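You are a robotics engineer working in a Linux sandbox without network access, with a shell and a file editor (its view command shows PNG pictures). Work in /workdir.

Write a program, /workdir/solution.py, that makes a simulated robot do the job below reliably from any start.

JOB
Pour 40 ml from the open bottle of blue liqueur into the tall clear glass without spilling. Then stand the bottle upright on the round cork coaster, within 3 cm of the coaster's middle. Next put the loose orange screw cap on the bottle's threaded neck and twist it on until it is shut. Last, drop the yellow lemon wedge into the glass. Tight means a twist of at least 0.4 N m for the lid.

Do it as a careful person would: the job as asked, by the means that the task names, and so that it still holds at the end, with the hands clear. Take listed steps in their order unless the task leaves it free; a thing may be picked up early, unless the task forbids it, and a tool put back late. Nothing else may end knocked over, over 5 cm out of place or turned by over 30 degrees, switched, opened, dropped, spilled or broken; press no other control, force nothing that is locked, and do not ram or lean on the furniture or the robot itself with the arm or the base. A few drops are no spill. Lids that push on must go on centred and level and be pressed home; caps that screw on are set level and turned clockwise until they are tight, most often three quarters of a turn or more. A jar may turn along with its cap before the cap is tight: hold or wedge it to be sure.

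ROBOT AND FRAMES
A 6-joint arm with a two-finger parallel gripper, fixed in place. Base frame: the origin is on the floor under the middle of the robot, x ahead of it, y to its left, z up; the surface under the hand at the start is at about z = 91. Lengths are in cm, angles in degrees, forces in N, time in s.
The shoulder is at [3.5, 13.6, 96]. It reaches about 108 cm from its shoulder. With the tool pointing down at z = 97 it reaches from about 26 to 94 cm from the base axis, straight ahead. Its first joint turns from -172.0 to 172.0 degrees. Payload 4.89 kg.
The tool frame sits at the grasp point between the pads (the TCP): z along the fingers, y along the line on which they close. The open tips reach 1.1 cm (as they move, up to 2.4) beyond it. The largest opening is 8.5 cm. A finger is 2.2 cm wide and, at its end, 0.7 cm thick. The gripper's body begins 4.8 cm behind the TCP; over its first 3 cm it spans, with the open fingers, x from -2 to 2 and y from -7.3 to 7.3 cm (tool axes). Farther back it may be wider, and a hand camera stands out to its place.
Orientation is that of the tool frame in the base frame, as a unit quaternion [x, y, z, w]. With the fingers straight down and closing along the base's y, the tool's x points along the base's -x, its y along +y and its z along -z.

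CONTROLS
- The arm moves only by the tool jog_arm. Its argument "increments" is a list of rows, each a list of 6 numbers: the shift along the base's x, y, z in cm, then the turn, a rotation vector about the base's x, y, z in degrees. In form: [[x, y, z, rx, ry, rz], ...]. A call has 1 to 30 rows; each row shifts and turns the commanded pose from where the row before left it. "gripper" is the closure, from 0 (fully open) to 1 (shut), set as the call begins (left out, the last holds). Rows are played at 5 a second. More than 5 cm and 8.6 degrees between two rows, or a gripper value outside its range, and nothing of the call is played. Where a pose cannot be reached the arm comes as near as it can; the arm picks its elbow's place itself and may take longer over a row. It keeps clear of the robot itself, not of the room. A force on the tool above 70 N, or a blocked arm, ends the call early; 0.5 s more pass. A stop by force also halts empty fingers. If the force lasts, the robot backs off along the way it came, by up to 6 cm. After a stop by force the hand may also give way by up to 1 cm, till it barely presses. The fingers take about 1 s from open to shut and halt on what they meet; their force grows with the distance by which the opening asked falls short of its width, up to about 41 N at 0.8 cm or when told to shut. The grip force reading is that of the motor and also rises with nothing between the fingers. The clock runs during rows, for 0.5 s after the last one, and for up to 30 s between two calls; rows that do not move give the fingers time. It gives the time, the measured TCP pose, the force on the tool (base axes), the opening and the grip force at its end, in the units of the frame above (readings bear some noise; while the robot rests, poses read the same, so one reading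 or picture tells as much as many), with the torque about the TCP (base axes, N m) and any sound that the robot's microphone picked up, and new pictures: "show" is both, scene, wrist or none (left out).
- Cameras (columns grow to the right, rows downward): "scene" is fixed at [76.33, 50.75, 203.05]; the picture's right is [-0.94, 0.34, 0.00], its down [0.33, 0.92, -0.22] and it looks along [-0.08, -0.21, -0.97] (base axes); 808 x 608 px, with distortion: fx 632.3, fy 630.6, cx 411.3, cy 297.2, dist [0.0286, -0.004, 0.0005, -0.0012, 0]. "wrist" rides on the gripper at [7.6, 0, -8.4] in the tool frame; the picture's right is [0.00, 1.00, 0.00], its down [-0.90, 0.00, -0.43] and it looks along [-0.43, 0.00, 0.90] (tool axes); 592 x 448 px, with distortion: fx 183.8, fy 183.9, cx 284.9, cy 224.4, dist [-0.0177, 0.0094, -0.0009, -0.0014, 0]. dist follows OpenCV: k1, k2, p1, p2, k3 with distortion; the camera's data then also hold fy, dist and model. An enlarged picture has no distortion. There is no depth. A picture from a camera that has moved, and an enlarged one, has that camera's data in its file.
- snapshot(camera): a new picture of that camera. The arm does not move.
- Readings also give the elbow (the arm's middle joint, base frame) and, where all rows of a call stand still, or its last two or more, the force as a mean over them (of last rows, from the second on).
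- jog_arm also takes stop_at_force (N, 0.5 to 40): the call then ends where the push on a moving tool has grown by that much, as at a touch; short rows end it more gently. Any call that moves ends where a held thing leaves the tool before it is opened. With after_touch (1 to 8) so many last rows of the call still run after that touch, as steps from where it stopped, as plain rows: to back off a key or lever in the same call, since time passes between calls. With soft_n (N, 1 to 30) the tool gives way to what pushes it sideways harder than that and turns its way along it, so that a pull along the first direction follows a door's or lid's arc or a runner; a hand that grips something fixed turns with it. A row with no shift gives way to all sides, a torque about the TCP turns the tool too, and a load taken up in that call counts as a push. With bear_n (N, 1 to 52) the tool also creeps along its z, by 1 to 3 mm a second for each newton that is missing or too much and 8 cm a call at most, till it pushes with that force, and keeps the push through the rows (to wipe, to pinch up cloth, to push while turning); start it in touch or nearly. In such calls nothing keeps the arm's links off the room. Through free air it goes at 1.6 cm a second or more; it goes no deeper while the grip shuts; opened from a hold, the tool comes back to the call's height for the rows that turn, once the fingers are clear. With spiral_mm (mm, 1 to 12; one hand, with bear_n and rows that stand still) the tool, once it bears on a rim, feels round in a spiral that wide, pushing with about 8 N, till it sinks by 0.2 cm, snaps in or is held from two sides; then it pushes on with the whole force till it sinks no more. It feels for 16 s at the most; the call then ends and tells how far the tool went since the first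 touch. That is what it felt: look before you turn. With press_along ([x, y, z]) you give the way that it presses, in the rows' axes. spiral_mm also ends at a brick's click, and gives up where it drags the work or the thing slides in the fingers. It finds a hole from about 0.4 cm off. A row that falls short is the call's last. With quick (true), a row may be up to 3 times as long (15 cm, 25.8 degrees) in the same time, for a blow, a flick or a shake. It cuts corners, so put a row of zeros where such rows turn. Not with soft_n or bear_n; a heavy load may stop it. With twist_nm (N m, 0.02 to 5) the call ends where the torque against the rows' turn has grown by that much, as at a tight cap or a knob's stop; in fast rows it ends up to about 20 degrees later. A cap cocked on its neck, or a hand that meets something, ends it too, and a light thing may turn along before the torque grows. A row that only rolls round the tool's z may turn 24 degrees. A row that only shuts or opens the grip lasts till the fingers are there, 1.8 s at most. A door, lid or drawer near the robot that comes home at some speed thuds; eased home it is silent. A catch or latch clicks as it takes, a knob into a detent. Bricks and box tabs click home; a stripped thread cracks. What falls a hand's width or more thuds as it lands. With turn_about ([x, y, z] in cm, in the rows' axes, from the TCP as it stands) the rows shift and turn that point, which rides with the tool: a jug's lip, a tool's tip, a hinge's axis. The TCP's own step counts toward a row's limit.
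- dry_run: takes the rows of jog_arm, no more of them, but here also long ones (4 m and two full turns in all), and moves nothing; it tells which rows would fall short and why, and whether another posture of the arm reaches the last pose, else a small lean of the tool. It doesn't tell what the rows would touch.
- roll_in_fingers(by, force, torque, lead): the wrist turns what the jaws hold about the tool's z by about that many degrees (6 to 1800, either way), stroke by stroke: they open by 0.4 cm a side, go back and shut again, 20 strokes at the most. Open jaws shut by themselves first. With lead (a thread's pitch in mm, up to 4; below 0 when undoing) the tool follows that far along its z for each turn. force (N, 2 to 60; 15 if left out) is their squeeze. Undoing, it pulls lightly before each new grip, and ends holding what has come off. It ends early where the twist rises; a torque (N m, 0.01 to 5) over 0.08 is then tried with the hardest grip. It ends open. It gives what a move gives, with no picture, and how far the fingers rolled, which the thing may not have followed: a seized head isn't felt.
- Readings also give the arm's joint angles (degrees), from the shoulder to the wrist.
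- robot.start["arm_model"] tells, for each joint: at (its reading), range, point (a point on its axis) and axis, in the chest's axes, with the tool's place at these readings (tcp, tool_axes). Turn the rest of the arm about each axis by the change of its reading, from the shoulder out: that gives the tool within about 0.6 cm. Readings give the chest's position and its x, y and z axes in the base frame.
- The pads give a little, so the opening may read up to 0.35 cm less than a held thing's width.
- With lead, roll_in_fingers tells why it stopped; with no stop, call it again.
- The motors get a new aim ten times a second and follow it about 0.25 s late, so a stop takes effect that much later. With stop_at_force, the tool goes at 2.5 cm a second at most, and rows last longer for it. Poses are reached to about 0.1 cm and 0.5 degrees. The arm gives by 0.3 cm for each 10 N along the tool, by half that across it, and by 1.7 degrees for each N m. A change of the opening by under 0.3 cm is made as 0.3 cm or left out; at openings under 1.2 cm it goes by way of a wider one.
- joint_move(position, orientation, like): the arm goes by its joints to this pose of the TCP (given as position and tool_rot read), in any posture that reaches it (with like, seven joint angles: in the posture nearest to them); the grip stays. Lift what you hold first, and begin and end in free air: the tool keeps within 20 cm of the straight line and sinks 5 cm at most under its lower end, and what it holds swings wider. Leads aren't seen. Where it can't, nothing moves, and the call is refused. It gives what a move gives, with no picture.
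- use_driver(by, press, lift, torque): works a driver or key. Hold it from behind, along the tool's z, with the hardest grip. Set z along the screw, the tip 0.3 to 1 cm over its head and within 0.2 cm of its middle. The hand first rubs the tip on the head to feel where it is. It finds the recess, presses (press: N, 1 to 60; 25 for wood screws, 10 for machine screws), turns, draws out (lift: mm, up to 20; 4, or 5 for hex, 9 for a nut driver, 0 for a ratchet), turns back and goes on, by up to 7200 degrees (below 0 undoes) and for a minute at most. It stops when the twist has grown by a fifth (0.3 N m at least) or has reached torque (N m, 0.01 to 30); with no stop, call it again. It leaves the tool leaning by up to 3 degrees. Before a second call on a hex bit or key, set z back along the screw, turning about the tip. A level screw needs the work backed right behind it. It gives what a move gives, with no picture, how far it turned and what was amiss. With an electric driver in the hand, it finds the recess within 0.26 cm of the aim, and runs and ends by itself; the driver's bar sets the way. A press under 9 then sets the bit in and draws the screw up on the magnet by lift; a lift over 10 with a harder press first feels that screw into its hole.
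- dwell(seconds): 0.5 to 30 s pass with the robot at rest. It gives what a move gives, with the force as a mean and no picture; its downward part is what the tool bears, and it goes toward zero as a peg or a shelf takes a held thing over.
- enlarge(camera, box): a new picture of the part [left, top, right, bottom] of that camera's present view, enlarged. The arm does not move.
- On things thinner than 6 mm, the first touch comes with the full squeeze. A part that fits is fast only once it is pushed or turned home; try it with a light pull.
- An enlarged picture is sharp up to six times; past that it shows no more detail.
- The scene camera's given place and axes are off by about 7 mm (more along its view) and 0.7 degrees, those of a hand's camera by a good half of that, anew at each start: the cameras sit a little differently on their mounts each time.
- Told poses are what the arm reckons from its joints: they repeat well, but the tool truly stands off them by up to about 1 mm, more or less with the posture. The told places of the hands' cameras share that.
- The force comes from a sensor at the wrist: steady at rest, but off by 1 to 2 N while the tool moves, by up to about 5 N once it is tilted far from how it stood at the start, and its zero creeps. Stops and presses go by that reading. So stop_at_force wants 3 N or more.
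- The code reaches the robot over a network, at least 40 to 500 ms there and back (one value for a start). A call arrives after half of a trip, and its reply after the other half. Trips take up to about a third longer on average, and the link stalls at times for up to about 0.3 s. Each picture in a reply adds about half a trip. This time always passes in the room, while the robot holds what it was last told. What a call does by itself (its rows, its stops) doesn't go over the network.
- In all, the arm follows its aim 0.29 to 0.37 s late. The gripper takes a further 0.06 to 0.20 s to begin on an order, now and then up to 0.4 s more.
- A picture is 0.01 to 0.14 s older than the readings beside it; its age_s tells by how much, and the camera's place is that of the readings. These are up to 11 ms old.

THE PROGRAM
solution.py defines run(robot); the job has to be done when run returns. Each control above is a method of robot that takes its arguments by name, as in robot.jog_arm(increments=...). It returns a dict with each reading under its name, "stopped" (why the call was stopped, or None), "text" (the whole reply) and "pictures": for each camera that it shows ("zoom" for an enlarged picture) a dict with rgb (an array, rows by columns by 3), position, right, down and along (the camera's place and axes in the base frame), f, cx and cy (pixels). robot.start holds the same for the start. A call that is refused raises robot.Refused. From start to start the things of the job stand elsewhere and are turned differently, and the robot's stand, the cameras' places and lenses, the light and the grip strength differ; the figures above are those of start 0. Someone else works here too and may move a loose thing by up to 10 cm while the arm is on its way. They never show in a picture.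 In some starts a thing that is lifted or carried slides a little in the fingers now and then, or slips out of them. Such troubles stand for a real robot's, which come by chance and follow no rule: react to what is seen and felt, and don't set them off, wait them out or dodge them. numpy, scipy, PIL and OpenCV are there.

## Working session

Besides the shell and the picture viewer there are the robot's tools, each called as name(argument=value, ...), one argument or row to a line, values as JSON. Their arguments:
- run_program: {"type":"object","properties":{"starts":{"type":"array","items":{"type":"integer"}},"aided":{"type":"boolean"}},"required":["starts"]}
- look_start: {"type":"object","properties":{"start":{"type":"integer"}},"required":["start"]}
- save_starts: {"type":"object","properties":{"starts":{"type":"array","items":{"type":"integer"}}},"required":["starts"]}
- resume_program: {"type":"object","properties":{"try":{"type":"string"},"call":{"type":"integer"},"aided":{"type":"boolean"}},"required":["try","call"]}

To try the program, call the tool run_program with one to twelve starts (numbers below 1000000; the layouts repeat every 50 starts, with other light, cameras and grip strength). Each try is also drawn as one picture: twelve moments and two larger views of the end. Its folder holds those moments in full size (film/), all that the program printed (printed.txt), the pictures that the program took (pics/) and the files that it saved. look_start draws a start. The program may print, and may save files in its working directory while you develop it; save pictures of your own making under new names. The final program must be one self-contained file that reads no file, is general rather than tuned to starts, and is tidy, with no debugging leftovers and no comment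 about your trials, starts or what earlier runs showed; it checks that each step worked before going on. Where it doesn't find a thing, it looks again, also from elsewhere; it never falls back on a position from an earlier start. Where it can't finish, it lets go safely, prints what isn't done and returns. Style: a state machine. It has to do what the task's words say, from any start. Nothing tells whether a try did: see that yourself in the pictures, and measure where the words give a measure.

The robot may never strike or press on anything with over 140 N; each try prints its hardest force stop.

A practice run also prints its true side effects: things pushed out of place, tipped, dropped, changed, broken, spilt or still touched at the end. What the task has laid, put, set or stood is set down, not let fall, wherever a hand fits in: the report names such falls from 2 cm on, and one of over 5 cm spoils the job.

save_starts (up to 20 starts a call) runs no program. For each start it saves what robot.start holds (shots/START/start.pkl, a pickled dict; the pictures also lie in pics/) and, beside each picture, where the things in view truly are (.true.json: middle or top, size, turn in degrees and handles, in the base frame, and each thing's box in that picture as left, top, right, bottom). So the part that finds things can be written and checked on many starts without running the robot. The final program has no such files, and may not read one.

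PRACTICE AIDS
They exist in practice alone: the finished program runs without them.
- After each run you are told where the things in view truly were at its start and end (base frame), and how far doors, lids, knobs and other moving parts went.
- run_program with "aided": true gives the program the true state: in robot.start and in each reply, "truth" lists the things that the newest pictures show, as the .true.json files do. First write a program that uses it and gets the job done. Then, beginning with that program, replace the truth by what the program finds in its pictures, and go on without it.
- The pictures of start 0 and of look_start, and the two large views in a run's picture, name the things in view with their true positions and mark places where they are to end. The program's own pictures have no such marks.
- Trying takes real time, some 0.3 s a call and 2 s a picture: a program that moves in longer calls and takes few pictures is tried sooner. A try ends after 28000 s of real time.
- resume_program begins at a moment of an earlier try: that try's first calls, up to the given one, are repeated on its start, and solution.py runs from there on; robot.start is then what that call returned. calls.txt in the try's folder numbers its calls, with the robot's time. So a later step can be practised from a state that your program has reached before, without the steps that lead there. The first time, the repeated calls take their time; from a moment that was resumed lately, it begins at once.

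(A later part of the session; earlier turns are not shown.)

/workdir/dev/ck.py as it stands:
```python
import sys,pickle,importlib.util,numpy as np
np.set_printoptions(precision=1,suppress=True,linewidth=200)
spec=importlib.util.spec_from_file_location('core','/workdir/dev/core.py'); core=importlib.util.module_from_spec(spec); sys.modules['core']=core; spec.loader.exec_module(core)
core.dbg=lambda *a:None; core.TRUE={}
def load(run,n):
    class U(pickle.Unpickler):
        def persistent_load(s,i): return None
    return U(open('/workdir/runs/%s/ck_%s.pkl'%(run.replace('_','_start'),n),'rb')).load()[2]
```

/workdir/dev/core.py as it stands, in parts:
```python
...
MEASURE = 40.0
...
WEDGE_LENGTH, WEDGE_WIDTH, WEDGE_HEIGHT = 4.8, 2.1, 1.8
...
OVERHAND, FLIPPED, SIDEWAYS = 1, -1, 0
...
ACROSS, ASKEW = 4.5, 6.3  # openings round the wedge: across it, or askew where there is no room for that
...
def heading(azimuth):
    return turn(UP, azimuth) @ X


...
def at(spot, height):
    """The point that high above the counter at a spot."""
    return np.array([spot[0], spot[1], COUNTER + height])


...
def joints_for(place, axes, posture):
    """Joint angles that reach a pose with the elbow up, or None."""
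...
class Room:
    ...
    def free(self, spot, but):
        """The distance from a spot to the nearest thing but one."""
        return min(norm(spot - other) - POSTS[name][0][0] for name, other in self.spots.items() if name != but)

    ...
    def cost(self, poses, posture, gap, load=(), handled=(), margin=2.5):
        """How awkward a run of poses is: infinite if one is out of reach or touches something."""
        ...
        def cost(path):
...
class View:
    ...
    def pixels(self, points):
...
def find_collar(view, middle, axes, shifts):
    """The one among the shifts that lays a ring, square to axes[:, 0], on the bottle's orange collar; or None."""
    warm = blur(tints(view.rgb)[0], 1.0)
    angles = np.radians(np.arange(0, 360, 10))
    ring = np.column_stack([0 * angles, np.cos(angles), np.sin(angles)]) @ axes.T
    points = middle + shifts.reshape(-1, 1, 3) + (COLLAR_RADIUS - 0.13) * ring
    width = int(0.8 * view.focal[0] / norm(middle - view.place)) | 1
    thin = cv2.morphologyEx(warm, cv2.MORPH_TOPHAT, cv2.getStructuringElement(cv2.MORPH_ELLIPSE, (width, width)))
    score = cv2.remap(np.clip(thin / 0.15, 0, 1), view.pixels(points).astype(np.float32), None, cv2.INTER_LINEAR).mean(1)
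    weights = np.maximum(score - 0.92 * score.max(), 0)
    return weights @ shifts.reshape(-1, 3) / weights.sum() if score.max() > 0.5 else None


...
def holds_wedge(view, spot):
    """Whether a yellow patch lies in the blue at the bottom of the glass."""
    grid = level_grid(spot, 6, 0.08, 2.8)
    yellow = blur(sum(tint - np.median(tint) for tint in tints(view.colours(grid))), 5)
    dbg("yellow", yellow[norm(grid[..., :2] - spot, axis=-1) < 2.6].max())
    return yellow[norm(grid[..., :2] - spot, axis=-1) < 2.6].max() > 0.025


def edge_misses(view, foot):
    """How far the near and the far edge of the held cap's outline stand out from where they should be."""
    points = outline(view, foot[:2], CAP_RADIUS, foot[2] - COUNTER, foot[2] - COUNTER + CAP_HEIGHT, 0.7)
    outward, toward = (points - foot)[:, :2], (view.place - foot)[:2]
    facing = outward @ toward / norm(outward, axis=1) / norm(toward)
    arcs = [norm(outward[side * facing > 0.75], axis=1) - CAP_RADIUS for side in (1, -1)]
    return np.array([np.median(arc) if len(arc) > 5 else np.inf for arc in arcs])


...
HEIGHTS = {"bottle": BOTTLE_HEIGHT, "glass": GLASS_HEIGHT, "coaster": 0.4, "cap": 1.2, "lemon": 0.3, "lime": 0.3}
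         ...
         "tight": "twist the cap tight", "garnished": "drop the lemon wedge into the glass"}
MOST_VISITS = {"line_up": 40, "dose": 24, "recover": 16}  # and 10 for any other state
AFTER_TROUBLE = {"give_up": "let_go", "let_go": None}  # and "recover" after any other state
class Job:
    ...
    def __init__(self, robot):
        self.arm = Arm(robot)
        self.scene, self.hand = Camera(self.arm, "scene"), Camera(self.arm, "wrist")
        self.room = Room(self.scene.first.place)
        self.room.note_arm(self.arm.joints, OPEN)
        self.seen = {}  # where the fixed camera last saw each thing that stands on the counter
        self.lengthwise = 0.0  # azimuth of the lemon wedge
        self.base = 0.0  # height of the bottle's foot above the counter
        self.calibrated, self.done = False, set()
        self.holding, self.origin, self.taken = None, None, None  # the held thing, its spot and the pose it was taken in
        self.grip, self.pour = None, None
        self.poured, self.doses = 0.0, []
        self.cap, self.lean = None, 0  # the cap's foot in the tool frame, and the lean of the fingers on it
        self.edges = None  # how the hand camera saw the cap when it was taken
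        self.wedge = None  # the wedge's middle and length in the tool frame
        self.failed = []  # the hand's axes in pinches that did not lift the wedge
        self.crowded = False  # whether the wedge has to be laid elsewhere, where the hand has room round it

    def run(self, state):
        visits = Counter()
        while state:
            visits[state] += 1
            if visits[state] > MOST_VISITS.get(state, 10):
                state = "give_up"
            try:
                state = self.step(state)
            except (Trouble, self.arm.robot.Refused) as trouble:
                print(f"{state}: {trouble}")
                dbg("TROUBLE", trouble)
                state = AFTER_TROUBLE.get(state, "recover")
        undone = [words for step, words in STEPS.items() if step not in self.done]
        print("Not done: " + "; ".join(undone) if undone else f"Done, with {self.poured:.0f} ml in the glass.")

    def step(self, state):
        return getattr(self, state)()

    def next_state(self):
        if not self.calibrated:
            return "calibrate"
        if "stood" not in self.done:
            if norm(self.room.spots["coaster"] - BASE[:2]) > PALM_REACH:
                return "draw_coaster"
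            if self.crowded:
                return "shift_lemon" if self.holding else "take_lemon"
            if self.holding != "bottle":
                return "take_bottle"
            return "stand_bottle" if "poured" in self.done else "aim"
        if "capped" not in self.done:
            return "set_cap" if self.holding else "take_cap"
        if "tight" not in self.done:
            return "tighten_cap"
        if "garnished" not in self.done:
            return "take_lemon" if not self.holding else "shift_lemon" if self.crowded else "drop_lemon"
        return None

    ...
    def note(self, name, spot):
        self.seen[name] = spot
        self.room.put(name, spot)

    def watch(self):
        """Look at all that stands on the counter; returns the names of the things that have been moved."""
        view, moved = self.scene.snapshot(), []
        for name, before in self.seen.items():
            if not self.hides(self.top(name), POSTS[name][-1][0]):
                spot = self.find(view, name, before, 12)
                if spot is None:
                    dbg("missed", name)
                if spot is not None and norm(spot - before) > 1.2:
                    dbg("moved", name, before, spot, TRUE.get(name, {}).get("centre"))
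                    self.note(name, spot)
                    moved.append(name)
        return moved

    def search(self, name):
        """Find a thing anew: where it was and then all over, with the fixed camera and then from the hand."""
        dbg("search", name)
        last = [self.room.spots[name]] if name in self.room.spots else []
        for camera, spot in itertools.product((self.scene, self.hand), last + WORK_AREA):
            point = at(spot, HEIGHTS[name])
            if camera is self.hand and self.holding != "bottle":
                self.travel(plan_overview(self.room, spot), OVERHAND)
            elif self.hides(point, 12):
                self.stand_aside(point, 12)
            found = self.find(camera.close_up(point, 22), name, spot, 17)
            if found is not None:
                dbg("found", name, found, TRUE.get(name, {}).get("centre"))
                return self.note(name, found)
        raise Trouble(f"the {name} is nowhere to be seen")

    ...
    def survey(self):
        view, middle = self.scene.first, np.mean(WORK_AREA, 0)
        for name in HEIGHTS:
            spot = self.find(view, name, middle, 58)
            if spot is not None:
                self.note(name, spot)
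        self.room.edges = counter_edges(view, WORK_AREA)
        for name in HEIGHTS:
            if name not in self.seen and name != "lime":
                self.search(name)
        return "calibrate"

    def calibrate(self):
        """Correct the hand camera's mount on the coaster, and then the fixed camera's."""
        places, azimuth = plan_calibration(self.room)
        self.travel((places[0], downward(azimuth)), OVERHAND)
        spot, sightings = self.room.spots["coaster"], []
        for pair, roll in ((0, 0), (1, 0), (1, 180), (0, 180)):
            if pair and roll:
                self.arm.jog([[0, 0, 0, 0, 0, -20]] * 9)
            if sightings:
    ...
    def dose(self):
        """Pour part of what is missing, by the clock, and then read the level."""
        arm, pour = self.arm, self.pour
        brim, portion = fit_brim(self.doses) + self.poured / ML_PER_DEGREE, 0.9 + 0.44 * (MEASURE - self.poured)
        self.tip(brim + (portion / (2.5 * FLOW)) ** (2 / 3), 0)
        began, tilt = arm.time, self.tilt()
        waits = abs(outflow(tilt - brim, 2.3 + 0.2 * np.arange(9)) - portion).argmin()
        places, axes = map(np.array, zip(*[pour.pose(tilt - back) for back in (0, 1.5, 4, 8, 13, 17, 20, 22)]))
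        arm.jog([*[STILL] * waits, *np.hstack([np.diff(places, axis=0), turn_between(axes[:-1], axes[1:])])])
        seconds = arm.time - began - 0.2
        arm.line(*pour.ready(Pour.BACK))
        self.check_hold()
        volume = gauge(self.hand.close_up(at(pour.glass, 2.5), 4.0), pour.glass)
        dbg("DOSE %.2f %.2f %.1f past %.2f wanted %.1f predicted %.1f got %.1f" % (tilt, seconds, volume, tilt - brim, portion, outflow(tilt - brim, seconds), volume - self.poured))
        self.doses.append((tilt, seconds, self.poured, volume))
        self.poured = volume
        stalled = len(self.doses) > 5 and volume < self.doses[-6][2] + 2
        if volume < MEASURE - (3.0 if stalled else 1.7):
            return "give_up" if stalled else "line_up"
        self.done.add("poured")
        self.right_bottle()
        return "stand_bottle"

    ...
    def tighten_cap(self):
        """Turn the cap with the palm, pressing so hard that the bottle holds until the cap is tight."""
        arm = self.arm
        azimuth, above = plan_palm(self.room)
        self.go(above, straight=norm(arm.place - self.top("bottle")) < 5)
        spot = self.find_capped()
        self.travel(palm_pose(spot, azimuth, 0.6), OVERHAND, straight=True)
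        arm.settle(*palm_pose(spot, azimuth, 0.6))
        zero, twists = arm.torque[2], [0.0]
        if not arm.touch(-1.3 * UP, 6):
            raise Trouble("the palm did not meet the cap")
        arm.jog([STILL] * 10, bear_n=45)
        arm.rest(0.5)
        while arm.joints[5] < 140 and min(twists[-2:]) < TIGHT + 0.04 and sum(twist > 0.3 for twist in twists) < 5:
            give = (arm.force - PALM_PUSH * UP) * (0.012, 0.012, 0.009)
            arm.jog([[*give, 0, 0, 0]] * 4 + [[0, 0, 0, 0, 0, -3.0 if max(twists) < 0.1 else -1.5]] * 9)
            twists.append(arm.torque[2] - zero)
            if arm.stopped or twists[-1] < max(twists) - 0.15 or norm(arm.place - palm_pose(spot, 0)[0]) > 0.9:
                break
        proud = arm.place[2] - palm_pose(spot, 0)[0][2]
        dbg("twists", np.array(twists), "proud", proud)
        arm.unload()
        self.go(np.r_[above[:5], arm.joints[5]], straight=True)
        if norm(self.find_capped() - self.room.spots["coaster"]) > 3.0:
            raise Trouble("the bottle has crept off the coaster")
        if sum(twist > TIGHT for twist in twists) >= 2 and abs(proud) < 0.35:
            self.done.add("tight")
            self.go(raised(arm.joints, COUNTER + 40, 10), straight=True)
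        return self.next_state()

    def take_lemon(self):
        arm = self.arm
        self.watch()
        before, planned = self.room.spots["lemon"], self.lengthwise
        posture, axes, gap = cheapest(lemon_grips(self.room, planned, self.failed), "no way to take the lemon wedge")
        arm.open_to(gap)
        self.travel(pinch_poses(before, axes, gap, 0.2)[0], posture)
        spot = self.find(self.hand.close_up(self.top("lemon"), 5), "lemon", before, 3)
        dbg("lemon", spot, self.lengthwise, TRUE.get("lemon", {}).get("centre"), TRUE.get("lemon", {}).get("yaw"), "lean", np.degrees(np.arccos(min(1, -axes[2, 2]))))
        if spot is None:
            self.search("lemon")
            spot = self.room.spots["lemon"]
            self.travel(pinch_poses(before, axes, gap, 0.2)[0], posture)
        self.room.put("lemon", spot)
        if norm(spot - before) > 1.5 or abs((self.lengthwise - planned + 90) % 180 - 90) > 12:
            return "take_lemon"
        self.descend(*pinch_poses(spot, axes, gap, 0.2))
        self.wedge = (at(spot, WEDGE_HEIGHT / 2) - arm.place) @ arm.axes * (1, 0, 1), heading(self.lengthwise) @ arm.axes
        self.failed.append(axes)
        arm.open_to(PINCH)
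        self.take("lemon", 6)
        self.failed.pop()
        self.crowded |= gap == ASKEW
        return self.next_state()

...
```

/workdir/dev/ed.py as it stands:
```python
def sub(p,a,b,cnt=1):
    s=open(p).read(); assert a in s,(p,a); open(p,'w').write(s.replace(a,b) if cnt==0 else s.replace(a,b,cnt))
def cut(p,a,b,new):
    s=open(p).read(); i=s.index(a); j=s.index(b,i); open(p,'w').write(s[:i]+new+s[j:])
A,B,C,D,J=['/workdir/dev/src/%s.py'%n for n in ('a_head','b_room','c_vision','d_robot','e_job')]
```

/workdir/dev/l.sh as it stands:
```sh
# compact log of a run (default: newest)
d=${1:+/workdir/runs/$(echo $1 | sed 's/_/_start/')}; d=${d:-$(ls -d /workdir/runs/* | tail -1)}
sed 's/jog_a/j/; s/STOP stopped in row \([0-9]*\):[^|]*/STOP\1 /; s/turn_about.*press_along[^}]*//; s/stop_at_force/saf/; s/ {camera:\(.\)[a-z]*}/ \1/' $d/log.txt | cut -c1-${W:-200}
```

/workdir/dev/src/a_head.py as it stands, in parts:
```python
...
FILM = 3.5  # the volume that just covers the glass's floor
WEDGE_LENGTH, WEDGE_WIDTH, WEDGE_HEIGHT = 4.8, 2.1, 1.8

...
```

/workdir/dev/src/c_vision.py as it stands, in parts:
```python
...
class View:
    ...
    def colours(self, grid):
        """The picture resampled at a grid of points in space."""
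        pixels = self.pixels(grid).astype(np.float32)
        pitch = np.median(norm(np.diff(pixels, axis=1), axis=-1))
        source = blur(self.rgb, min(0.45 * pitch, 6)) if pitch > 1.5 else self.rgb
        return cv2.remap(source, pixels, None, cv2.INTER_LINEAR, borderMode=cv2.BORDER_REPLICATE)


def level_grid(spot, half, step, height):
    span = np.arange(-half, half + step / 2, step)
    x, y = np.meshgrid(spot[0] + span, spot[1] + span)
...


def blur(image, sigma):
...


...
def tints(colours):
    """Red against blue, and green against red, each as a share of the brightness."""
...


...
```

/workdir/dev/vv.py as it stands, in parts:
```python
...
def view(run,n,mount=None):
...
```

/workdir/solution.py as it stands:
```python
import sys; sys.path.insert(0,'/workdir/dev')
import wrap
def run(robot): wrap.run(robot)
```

```bash
cd /workdir/dev; W=190 sh l.sh 060_141 | sed -n '/#66 /,/#82 /p'; python vv.py 3 420 060_147:139 060_172:182 060_141:71,79
```

```text
  #66 enlar w 
   > gauge 2.68 floor 0.063 near 0.176 far 0.147
   > DOSE 84.29 3.60 34.1 past 0.30 wanted 4.4 predicted 2.0 got 2.0
STATE line_up call 66
  #67 j9 t125.2 p[77.46,1.78,107.45] F[-1.3,-2.9,-11.2] T[0.17,-0.19,0.4] g7.08  |bottle 77.8,4.0,108.6 y-164 t62
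  #68 enlar s 
   > line up [80.35 19.11] [80.3, 19.4, 98.5] [-0.    0.    0.03]
STATE dose call 68
  #69 j8 t127.8 p[77.39,1.92,107.75] F[-1.1,-2.4,-11.6] T[0.1,-0.25,0.31] g7.08  |bottle 77.8,4.4,108.0 y176 t84
  #70 j15 t131.6 p[77.41,1.93,107.6] F[-0.8,-2.8,-11.2] T[0.17,-0.22,0.37] g7.08  |bottle 77.8,4.2,108.8 y-165 t63
  #71 j9 t134.2 p[61.67,4.46,107.51] F[-0.9,-2.7,-11.5] T[0.18,-0.26,0.38] g7.08  |bottle 62.0,6.7,108.7 y-164 t62
  #72 enlar w 
   > gauge 2.78 floor 0.063 near 0.172 far 0.149
   > DOSE 84.45 3.60 37.7 past 0.41 wanted 3.5 predicted 3.1 got 3.6
STATE line_up call 72
  #73 j9 t137.1 p[77.45,1.82,107.4] F[-1.1,-2.7,-11.3] T[0.17,-0.21,0.36] g7.08  |bottle 77.8,4.0,108.6 y-164 t62
  #74 enlar s 
   > line up [80.35 19.1 ] [80.3, 19.4, 98.5] [-0.    0.   -0.02]
STATE dose call 74
  #75 j8 t139.7 p[77.34,1.86,107.67] F[-1.0,-2.0,-11.3] T[0.14,-0.24,0.27] g7.08  |bottle 77.5,3.9,107.9 y177 t84
   > SLID bottle [ 2.05  0.03 -0.18] tilt 84 call 75
  #76 j14 t143.3 p[77.4,1.88,107.63] F[-0.8,-2.5,-11.4] T[0.22,-0.26,0.33] g7.08  |bottle 77.5,3.7,108.5 y-164 t63
  #77 j9 t145.9 p[61.62,4.5,107.48] F[-1.0,-2.2,-11.2] T[0.23,-0.25,0.3] g7.08  |bottle 61.7,6.3,108.4 y-164 t62
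  #78 enlar w 
   > gauge 3.34 floor 0.063 near 0.159 far 0.147
   > DOSE 84.39 3.40 51.1 past 0.29 wanted 1.9 predicted 1.8 got 13.4
  #79 j15 t150.3 p[61.61,4.53,109.37] F[-1.1,-2.2,-11.1] T[-0.04,-0.21,0.31] g7.08  |bottle 61.4,4.6,111.4 y-145 t1
STATE stand_bottle call 79
  #80 j18 t155.4 p[55.87,21.91,115.1] F[-1.8,-1.2,-13.4] T[0.39,-0.33,-0.19] g7.08  |bottle 55.8,21.7,117.1 y-78 t1
  #81 joint t156.9 p[45.74,25.3,115.09] F[-0.9,-0.9,-12.9] T[0.4,-0.08,-0.18] g7.08  |bottle 45.7,25.1,117.1 y-52 t1
  #82 j10 t159.7 p[38.63,21.1,108.94] F[-0.6,-1.2,-11.7] T[0.22,0.03,-0.17] g7.08  |bottle 38.7,20.9,110.9 y-30 t1Traceback (most recent call last):
  File "/workdir/dev/vv.py", line 20, in <module>
    for n in ns.split(','): ims.append(raw(run,n)['rgb'][:,:,::-1].copy()); lab.append(a.split(':')[0]+':'+n)
                                       ~~~^^^^^^^
  File "/workdir/dev/vv.py", line 5, in raw
    d=pickle.load(open('/workdir/runs/%s/v/%03d.pkl'%(run,int(n)),'rb')); d['rgb']=cv2.imdecode(np.frombuffer(d['png'],np.uint8),1); return d
                  ~~~~^^^^^^^^^^^^^^^^^^^^^^^^^^^^^^^^^^^^^^^^^^^^^^^^^
FileNotFoundError: [Errno 2] No such file or directory: '/workdir/runs/060_start141/v/071.pkl'
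```

View /workdir/dev/m.jpg

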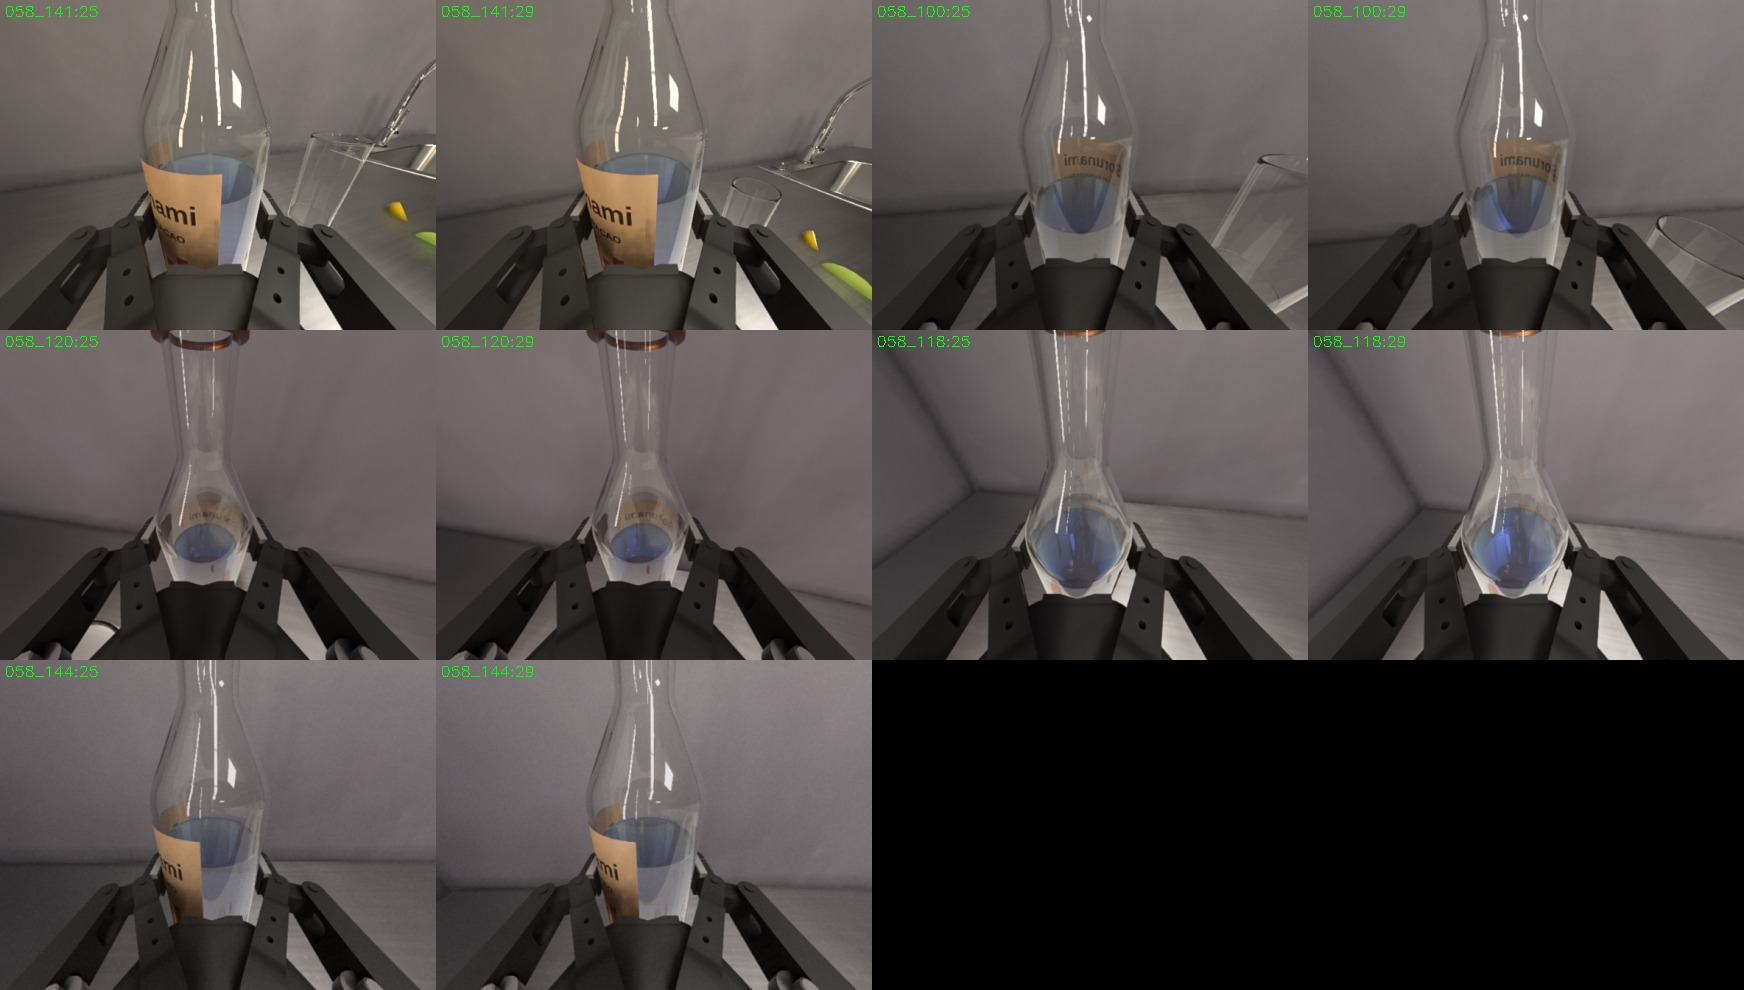

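```bash
cd /workdir/dev; python vv.py 2 380 060_147:139 060_172:182 060_141:72,78
```

```text
(no output)
```

View /workdir/dev/m.jpg

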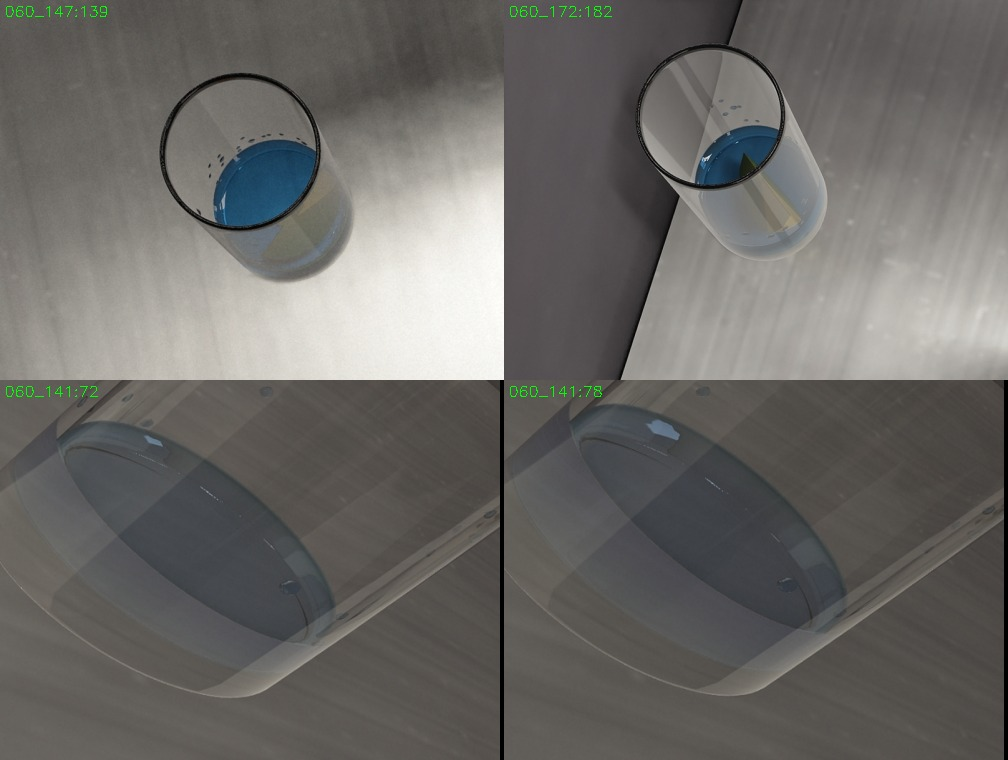

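```bash
cd /workdir/dev; cat > d6.py <<'EOF'
import glob,re,numpy as np
rows=[]
for f in sorted(glob.glob('/workdir/runs/0[56]*/log.txt')+glob.glob('/workdir/runs/04[5-9]*/log.txt')):
    L=open(f).read().split('\n'); k=0; st=None; sl=[]; n0=0; prev=None
    for l in L:
        if l.startswith('STATE'):
            st=l.split()[1]; n0=int(l.split()[3])
            if st=='dose': sl=[]
        m=re.search(r'(SLID|HELD) bottle \[(.*)\] tilt (\S+) call (\d+)',l)
        if m:
            v=np.array(m[2].split(),float)
            if st=='dose' and m[1]=='SLID': sl.append((int(m[4])-n0,(v-prev).round(2).tolist()))
            prev=v
        m=re.search(r'DOSE (\S+) (\S+) (\S+) past (\S+) wanted (\S+) predicted (\S+) got (\S+)',l)
        if m:
            k+=1; v=list(map(float,m.groups())); rows.append((f.split('/')[-2],k,*v,sl))
for r in rows:
    if any(c<=2 for c,_ in r[-1]): print(*r)
print('--- big residuals without slide, third dose on')
for r in rows:
    if not any(c<=2 for c,_ in r[-1]) and r[4]-r[8]>20 and r[8]-r[7]>4: print(*r)
print(len(rows))
fin={}
for r in rows: fin[r[0]]=(r[4],r[1])
print(sorted(v[0] for k,v in fin.items() if k>'051' and v[0]>30)); print(np.mean([v[1] for k,v in fin.items() if k>'051' and v[0]>30]))
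EOF
python d6.py; cat d5.py | head -40
```

```text
045_start102 1 83.24 5.1 29.6 0.99 14.0 13.8 29.6 [(2, [-0.01, -0.29, 0.02])]
045_start102 5 82.59 5.4 37.3 0.22 2.4 1.8 0.5 [(2, [-0.27, -0.04, -0.13])]
045_start103 7 84.31 6.4 39.8 -0.19 1.9 0.0 2.0 [(1, [-0.59, 0.08, 0.03]), (6, [-1.04, -0.18, -0.2])]
046_start100 4 86.18 4.0 26.0 1.2 13.0 15.0 19.9 [(1, [-0.59, -0.01, -0.34])]
046_start102 1 82.78 3.2 5.6 1.2 13.0 12.6 5.6 [(1, [-0.14, -0.32, -0.01])]
046_start102 3 83.29 3.6 32.2 0.89 10.5 9.1 12.8 [(1, [-0.59, -0.09, -0.07])]
046_start102 4 82.89 3.6 40.8 0.33 4.6 2.2 8.7 [(2, [-0.4, -0.07, -0.2])]
046_start114 5 84.51 2.0 35.7 0.87 5.3 5.3 5.1 [(2, [-0.48, 0.0, -0.13])]
046_start114 6 84.21 3.2 37.3 0.47 3.0 3.3 1.5 [(2, [0.02, 0.03, -0.3])]
054_start122 5 83.81 2.7 34.9 0.66 5.1 4.9 3.8 [(1, [-0.51, 0.07, 0.02])]
054_start126 2 85.72 3.7 29.8 0.93 10.5 10.3 10.4 [(2, [-0.74, -0.03, -0.09])]
054_start127 8 86.61 3.5 40.0 0.21 2.3 1.2 2.8 [(1, [-0.5, 0.06, -0.04]), (2, [-0.38, -0.1, -0.11])]
055_start109 2 84.54 3.5 0.0 1.32 18.5 16.0 0.0 [(1, [-0.49, -0.09, -0.16])]
055_start109 4 87.21 2.4 14.4 1.71 18.5 17.0 14.4 [(2, [-0.65, 0.02, -0.19])]
055_start109 7 86.67 3.6 33.4 0.3 4.1 2.0 0.8 [(2, [-0.41, -0.01, -0.01])]
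055_start148 3 86.27 3.5 16.4 1.39 18.5 17.3 16.4 [(1, [-0.31, -0.13, -0.1])]
055_start148 4 86.3 3.1 21.7 1.02 11.3 10.1 5.3 [(2, [-0.32, 0.04, -0.07])]
056_start122 5 83.87 2.9 31.9 0.72 5.8 5.9 2.9 [(1, [-0.31, 0.04, -0.06])]
056_start122 10 84.05 3.7 39.1 0.31 3.5 2.2 4.9 [(1, [-0.08, 0.0, -0.39])]
056_start139 2 84.27 3.2 10.1 1.43 17.0 16.8 6.6 [(2, [-0.54, -0.11, -0.25])]
056_start143 5 84.89 3.8 35.5 0.45 4.8 3.8 4.3 [(1, [-0.51, 0.01, 0.02])]
060_start141 8 84.39 3.4 51.1 0.29 1.9 1.8 13.4 [(1, [-0.45, 0.03, -0.11])]
060_start146 1 82.81 3.6 0.0 1.31 18.5 16.2 0.0 [(1, [-0.31, -0.25, 0.04])]
060_start146 3 84.46 2.2 21.5 1.26 11.7 10.3 6.0 [(2, [-0.29, 0.11, 0.06])]
060_start146 9 84.09 3.5 38.7 -0.07 2.0 0.0 1.2 [(1, [-0.29, -0.06, -0.08]), (5, [0.23, 0.25, 0.01])]
--- big residuals without slide, third dose on
045_start100 6 86.25 6.1 44.9 0.34 3.3 3.5 10.2 []
051_start113 7 87.04 4.0 44.4 0.43 2.5 3.5 7.7 []
056_start133 4 83.51 2.5 40.2 0.79 6.8 5.9 13.5 []
056_start141 6 84.55 3.6 37.5 0.31 5.2 2.1 7.2 [(3, [-0.55, -0.01, -0.14])]
060_start122 4 83.83 2.7 39.5 0.77 6.3 6.0 11.8 []
409
[38.6, 38.7, 38.7, 38.8, 38.8, 38.8, 38.9, 38.9, 39.0, 39.1, 39.2, 39.3, 39.3, 39.4, 39.5, 39.6, 39.8, 39.8, 39.9, 40.0, 40.0, 40.2, 40.2, 40.2, 40.2, 40.3, 40.6, 40.6, 40.7, 40.7, 40.8, 40.8, 40.8, 40.9, 41.0, 41.1, 41.2, 41.6, 41.8, 41.9, 42.0, 42.9, 42.9, 44.4, 51.1]
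6.7555555555555555
import glob,numpy as np,sys
R=[]
for f in sorted(glob.glob('../runs/05[5-9]_*/log.txt')+glob.glob('../runs/0[6-9]*/log.txt')):
    for l in open(f):
        if '> DOSE' in l:
            w=l.split(); t,s,v,past,want,pred,got=[float(w[i]) for i in(2,3,4,6,8,10,12)]
            if v-got>15: R.append((int(f[17:20]),v-got,past-(want/9.5)**(2/3),s,want,pred,got))
R=np.array(R); np.set_printoptions(precision=2,suppress=True,linewidth=200)
print(len(R),'tilt err mean/sd',R[:,2].mean(),R[:,2].std(),'seconds',np.percentile(R[:,3],[0,50,90,100]))
print('pred-want',(R[:,5]-R[:,4]).mean(),(R[:,5]-R[:,4]).std(),'got-pred',(R[:,6]-R[:,5]).mean(),(R[:,6]-R[:,5]).std())
print(R[R[:,6]-R[:,4]>2.5])
```

```bash
cd /workdir/dev; cat > w1.py <<'EOF'
from vv import *
def feats(v,spot):
    grid=level_grid(spot,6,0.08,2.8); col=v.colours(grid); warm,leaf=tints(col); r=norm(grid[...,:2]-spot,axis=-1)
    y=blur(warm+leaf-np.median(warm)-np.median(leaf),5); w=blur(warm-np.median(warm),5)
    y3=blur(warm+leaf-np.median(warm+leaf),3)
    return y[r<2.6].max(), y[r<2.2].max(), y3[r<2.3].max(), w[r<2.2].max(), np.percentile(y3[r<2.3],75)
pos,neg=[],[]
for run in sorted(glob.glob('/workdir/runs/05[1-9]_*')+glob.glob('/workdir/runs/06*_*')):
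    run=run.split('/')[-1]
    if not os.path.exists('/workdir/runs/%s/log.txt'%run): continue
    L=open('/workdir/runs/%s/log.txt'%run).read().split('\n')
    for i,l in enumerate(L):
        if '> yellow' in l:
            n=int([x for x in L[:i] if x.startswith('  #')][-1].split()[0][1:]); v=view(run,n); pos.append((*feats(v,v.d['spots']['glass']),run,n))
        if l.startswith(('STATE take_cap','STATE take_lemon')) and 'snaps' in L[i+1] and any('DOSE' in x for x in L[:i]) and not any('> yellow' in x for x in L[:i]):
            n=int(L[i+1].split()[0][1:]); v=view(run,n); neg.append((*feats(v,v.d['spots']['glass']),run,n))
print(len(pos),len(neg))
for p in sorted(pos)[:8]: print('pos',np.array(p[:5])*100,*p[5:])
for p in sorted(neg)[::-1][:14]: print('neg',np.array(p[:5])*100,*p[5:])
print(np.median([p[:5] for p in neg],0)*100)
EOF
python w1.py
```

```text
42 106
pos [2.08 2.08 2.67 1.77 1.16] 060_start147 139
pos [2.16 2.16 5.43 2.66 0.95] 060_start172 182
pos [4.52 4.52 5.56 5.25 2.  ] 055_start108 134
pos [4.76 4.76 5.52 3.21 3.06] 051_start113 140
pos [5.22 5.22 6.36 5.81 3.37] 055_start148 155
pos [5.54 5.54 8.2  6.89 1.91] 055_start129 142
pos [ 6.31  6.31  7.94 10.03  1.79] 056_start138 141
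pos [ 6.59  6.59 10.45  7.31  1.68] 056_start133 111
neg [ 3.09  2.16  2.46  7.99 -1.22] 060_start146 130
neg [ 1.86  0.44  1.21  1.46 -1.77] 056_start137 109
neg [ 1.8   0.41  1.15  1.52 -1.74] 056_start137 73
neg [ 0.89 -1.71 -1.99 -3.64 -3.21] 054_start132 117
neg [ 0.86 -1.76 -2.09 -3.66 -3.18] 054_start132 80
neg [ 0.82  0.82  1.46  0.33 -0.05] 056_start139 112
neg [ 0.74  0.69  1.2   0.26 -0.04] 056_start139 73
neg [0.7  0.53 0.97 2.2  0.14] 056_start133 96
neg [ 0.61 -0.15  0.4  -0.01 -1.5 ] 055_start129 122
neg [ 0.57  0.33  0.86  0.55 -0.58] 054_start122 134
neg [ 0.53 -0.09  0.42 -0.07 -1.45] 055_start129 85
neg [ 0.52  0.21  0.54 -0.14 -0.3 ] 054_start122 183
neg [ 0.51  0.26  0.59 -0.12 -0.27] 054_start122 199
neg [ 0.47  0.09  0.3  -0.32 -0.17] 054_start122 175
[-0.12 -0.48 -0.34 -0.97 -1.23]
```

```bash
cd /workdir/dev; cat > e2.py <<'EOF'
from ed import *
cut(C,'    yellow = blur(sum(tint - np.median','\n\n\ndef edge_misses','''    yellow = sum(tints(view.colours(grid)))
    dbg("yellow", blur(yellow, 3)[norm(grid[..., :2] - spot, axis=-1) < 2.3].max() - np.median(yellow))
    return blur(yellow, 3)[norm(grid[..., :2] - spot, axis=-1) < 2.3].max() > np.median(yellow) + 0.019''')
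sub(J,'MOST_VISITS = {"line_up": 40, "dose": 24, "recover": 16}','MOST_VISITS = {"line_up": 40, "dose": 24, "recover": 16, "seek": 3}')
sub(J,'''        self.lengthwise = 0.0  # azimuth''','''        self.missing = set()  # the things that have to be found before the job can go on
        self.lengthwise = 0.0  # azimuth''')
sub(J,'''        if not self.calibrated:
''','''        if self.missing:
            return "seek"
        if not self.calibrated:
''')
sub(J,'''        self.seen[name] = spot
''','''        self.seen[name] = spot
        self.missing.discard(name)
''')
sub(J,'''        dbg("search", name)
''','''        dbg("search", name)
        self.missing.add(name)
''')
cut(J,'''        for name in HEIGHTS:
            if name not in self.seen and name != "lime":''','    def calibrate','''        self.missing = set(HEIGHTS) - set(self.seen) - {"lime"}
        return self.next_state()

    def seek(self):
        for name in sorted(self.missing):
            self.search(name)
        return self.next_state()

''')
sub(J,'(3.0 if stalled else 1.7)','(3.0 if stalled else 2.0)')
EOF
python e2.py; sh build.sh; cat build.sh; grep -n "dbg\|TRUE" core.py | cut -c1-150 | awk -F: '{print $1": "$2}' | cut -c1-70 | head -50; awk 'length>120 && !/dbg/ {print FILENAME": "FNR": "length}' core.py
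```

```text
cd /workdir/dev/src && cat [a-z]_*.py > ../core.py
871:     dbg("gauge %.2f floor %.3f near %.3f far %.3f" % (heights[sur
882:     dbg("yellow", blur(yellow, 3)[norm(grid[..., 
1064:                 dbg("TROUBLE", trouble)
1129:                     dbg("missed", name)
1131:                     dbg("moved", name, before, spot, TRUE.get(na
1138:         dbg("search", name)
1149:                 dbg("found", name, found, TRUE.get(name, {}).get
1163:         dbg("cap change", self.cap_edges(view, 0.0) - self.edges
1167:         dbg("cap slide", slide, misfit)
1176:         dbg("capped", spot, TRUE.get("cap", {}).get("centre"), T
1308:         dbg("mount", self.hand.mount, spot, miss, TRUE.get("coas
1335:         dbg("drawn", self.room.spots["coaster"], TRUE.get("coast
1347:         dbg("collar", spot, TRUE.get("bottle", {}).get("centre")
1364:         dbg("likeness", likeness)
1392:         dbg("line up", glass, TRUE.get("glass", {}).get("centre"
1422:         dbg("DOSE %.2f %.2f %.1f past %.2f wanted %.1f predicted
1439:         dbg("coaster", coaster, TRUE.get("coaster", {}).get("cen
1453:         dbg("collar", spot, TRUE.get("bottle", {}).get("centre")
1471:         dbg("cap", spot, TRUE.get("cap", {}).get("centre"))
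1481:         dbg("edges", self.edges)
1499:         dbg("collar", spot, TRUE.get("bottle", {}).get("centre")
1512:         dbg("sunk", self.top("bottle") - arm.place - arm.axes @ 
1519:         dbg("sunk", sunk)
1551:         dbg("twists", np.array(twists), "proud", proud)
1569:         dbg("lemon", spot, self.lengthwise, TRUE.get("lemon", {}
1598:         dbg("glass", glass, TRUE.get("glass", {}).get("centre"))
core.py: 593: 121
core.py: 828: 121
core.py: 1045: 121
core.py: 1578: 121
```

```bash
cd /workdir/dev; cat > e3.py <<'EOF'
from ed import *
sub(J,'''                if spot is None:
                    dbg("missed", name)
''','')
sub(J,'''        print("Not done: " + "; ".join(undone) if undone else f"Done, with {self.poured:.0f} ml in the glass.")
''','''        if self.poured > 1.15 * MEASURE:
            undone.insert(0, "keep to the measure")
        print("Not done: " + "; ".join(undone) if undone else "All done.")
''')
sub(J,'''        self.done.add("poured")
''','''        self.done.add("poured")
        print(f"The glass holds {volume:.1f} ml.")
''')
sub(J,'''            self.done.add("tight")
''','''            self.done.add("tight")
            print(f"The cap is tight at {max(twists):.2f} N m.")
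''')
sub(J,'''        self.holding, self.origin, self.taken = None, None, None  # the held thing, its spot and the pose it was taken in
''','''        self.holding, self.origin, self.taken = None, None, None  # the held thing, its spot, and the joints at it
''')
sub(J,'''        self.wedge = (at(spot, WEDGE_HEIGHT / 2) - arm.place) @ arm.axes * (1, 0, 1), heading(self.lengthwise) @ arm.axes
''','''        middle = (at(spot, WEDGE_HEIGHT / 2) - arm.place) @ arm.axes * (1, 0, 1)
        self.wedge = middle, heading(self.lengthwise) @ arm.axes
''')
sub(C,'''    score = cv2.remap(np.clip(thin / 0.15, 0, 1), view.pixels(points).astype(np.float32), None, cv2.INTER_LINEAR).mean(1)
''','''    pixels = view.pixels(points).astype(np.float32)
    score = cv2.remap(np.clip(thin / 0.15, 0, 1), pixels, None, cv2.INTER_LINEAR).mean(1)
''')
sub(B,'''            yield room.cost(poses, OVERHAND, ACROSS) + later.cost(again, OVERHAND, ACROSS, margin=5) + abs(angle) / 180 \\
                + 3 * max(8 - room.free(spot, "lemon"), 0), (spot, joints_for(*poses[1], OVERHAND))
''','''            yield room.cost(poses, OVERHAND, ACROSS) + later.cost(again, OVERHAND, ACROSS, margin=5) \\
                + abs(angle) / 180 + 3 * max(8 - room.free(spot, "lemon"), 0), (spot, joints_for(*poses[1], OVERHAND))
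''')
EOF
python e3.py; sh build.sh
cat > final.py <<'EOF'
"""core.py without its dbg lines -> solution.py"""
import re,ast,builtins
s=open('/workdir/dev/core.py').read()
s=''.join(l for l in s.splitlines(True) if not l.lstrip().startswith('dbg('))
s=s.replace('state = self.step(state)','state = getattr(self, state)()').replace('''    def step(self, state):
        return getattr(self, state)()

''','').rstrip()+'\n'
assert 'dbg' not in s and 'TRUE' not in s and 'truth' not in s
tree=ast.parse(s)
names=[n.id for n in ast.walk(tree) if isinstance(n,ast.Name) and isinstance(n.ctx,ast.Load)]+[n.attr for n in ast.walk(tree) if isinstance(n,ast.Attribute) and isinstance(n.ctx,ast.Load)]+[n.value for n in ast.walk(tree) if isinstance(n,ast.Constant) and isinstance(n.value,str)]
defs=[n.name for n in ast.walk(tree) if isinstance(n,(ast.FunctionDef,ast.ClassDef))]+[n.id for n in ast.walk(tree) if isinstance(n,ast.Name) and isinstance(n.ctx,ast.Store)]+[n.attr for n in ast.walk(tree) if isinstance(n,ast.Attribute) and isinstance(n.ctx,ast.Store)]+[a.asname or a.name for n in ast.walk(tree) if isinstance(n,(ast.Import,ast.ImportFrom)) for a in n.names]
args=[n.arg for n in ast.walk(tree) if isinstance(n,ast.arg)]+['trouble']
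print('unused:',sorted(set(defs+args)-set(names)))
print('undefined:',sorted({n.id for n in ast.walk(tree) if isinstance(n,ast.Name)}-set(defs)-set(args)-set(dir(builtins))))
for f in ast.walk(tree):
    if isinstance(f,ast.FunctionDef):
        st={n.id for n in ast.walk(f) if isinstance(n,ast.Name) and isinstance(n.ctx,ast.Store)}|{a.arg for a in f.args.args}; ld={n.id for n in ast.walk(f) if isinstance(n,ast.Name) and isinstance(n.ctx,ast.Load)}
        if st-ld-{'_','self'}: print('unused local',f.name,st-ld-{'_','self'})
print('long:',[i+1 for i,l in enumerate(s.split('\n')) if len(l)>120],'lines',s.count('\n'))
open('/workdir/solution.py','w').write(s)
EOF
python final.py; OMP_NUM_THREADS=1 python sim.py "[0,3,22,47]" "[0]"
```

```text
unused: ['WEDGE_WIDTH', '_', '__init__']
undefined: []
long: [] lines 1613
4 of 4
```

```bash
cd /workdir/dev; python - <<'EOF'
from ed import *
sub(A,'WEDGE_LENGTH, WEDGE_WIDTH, WEDGE_HEIGHT = 4.8, 2.1, 1.8','WEDGE_LENGTH, WEDGE_HEIGHT = 4.8, 1.8')
EOF
sh build.sh; python final.py; cp ../solution.py v1.py
```

```text
unused: ['_', '__init__']
undefined: []
long: [] lines 1613
```

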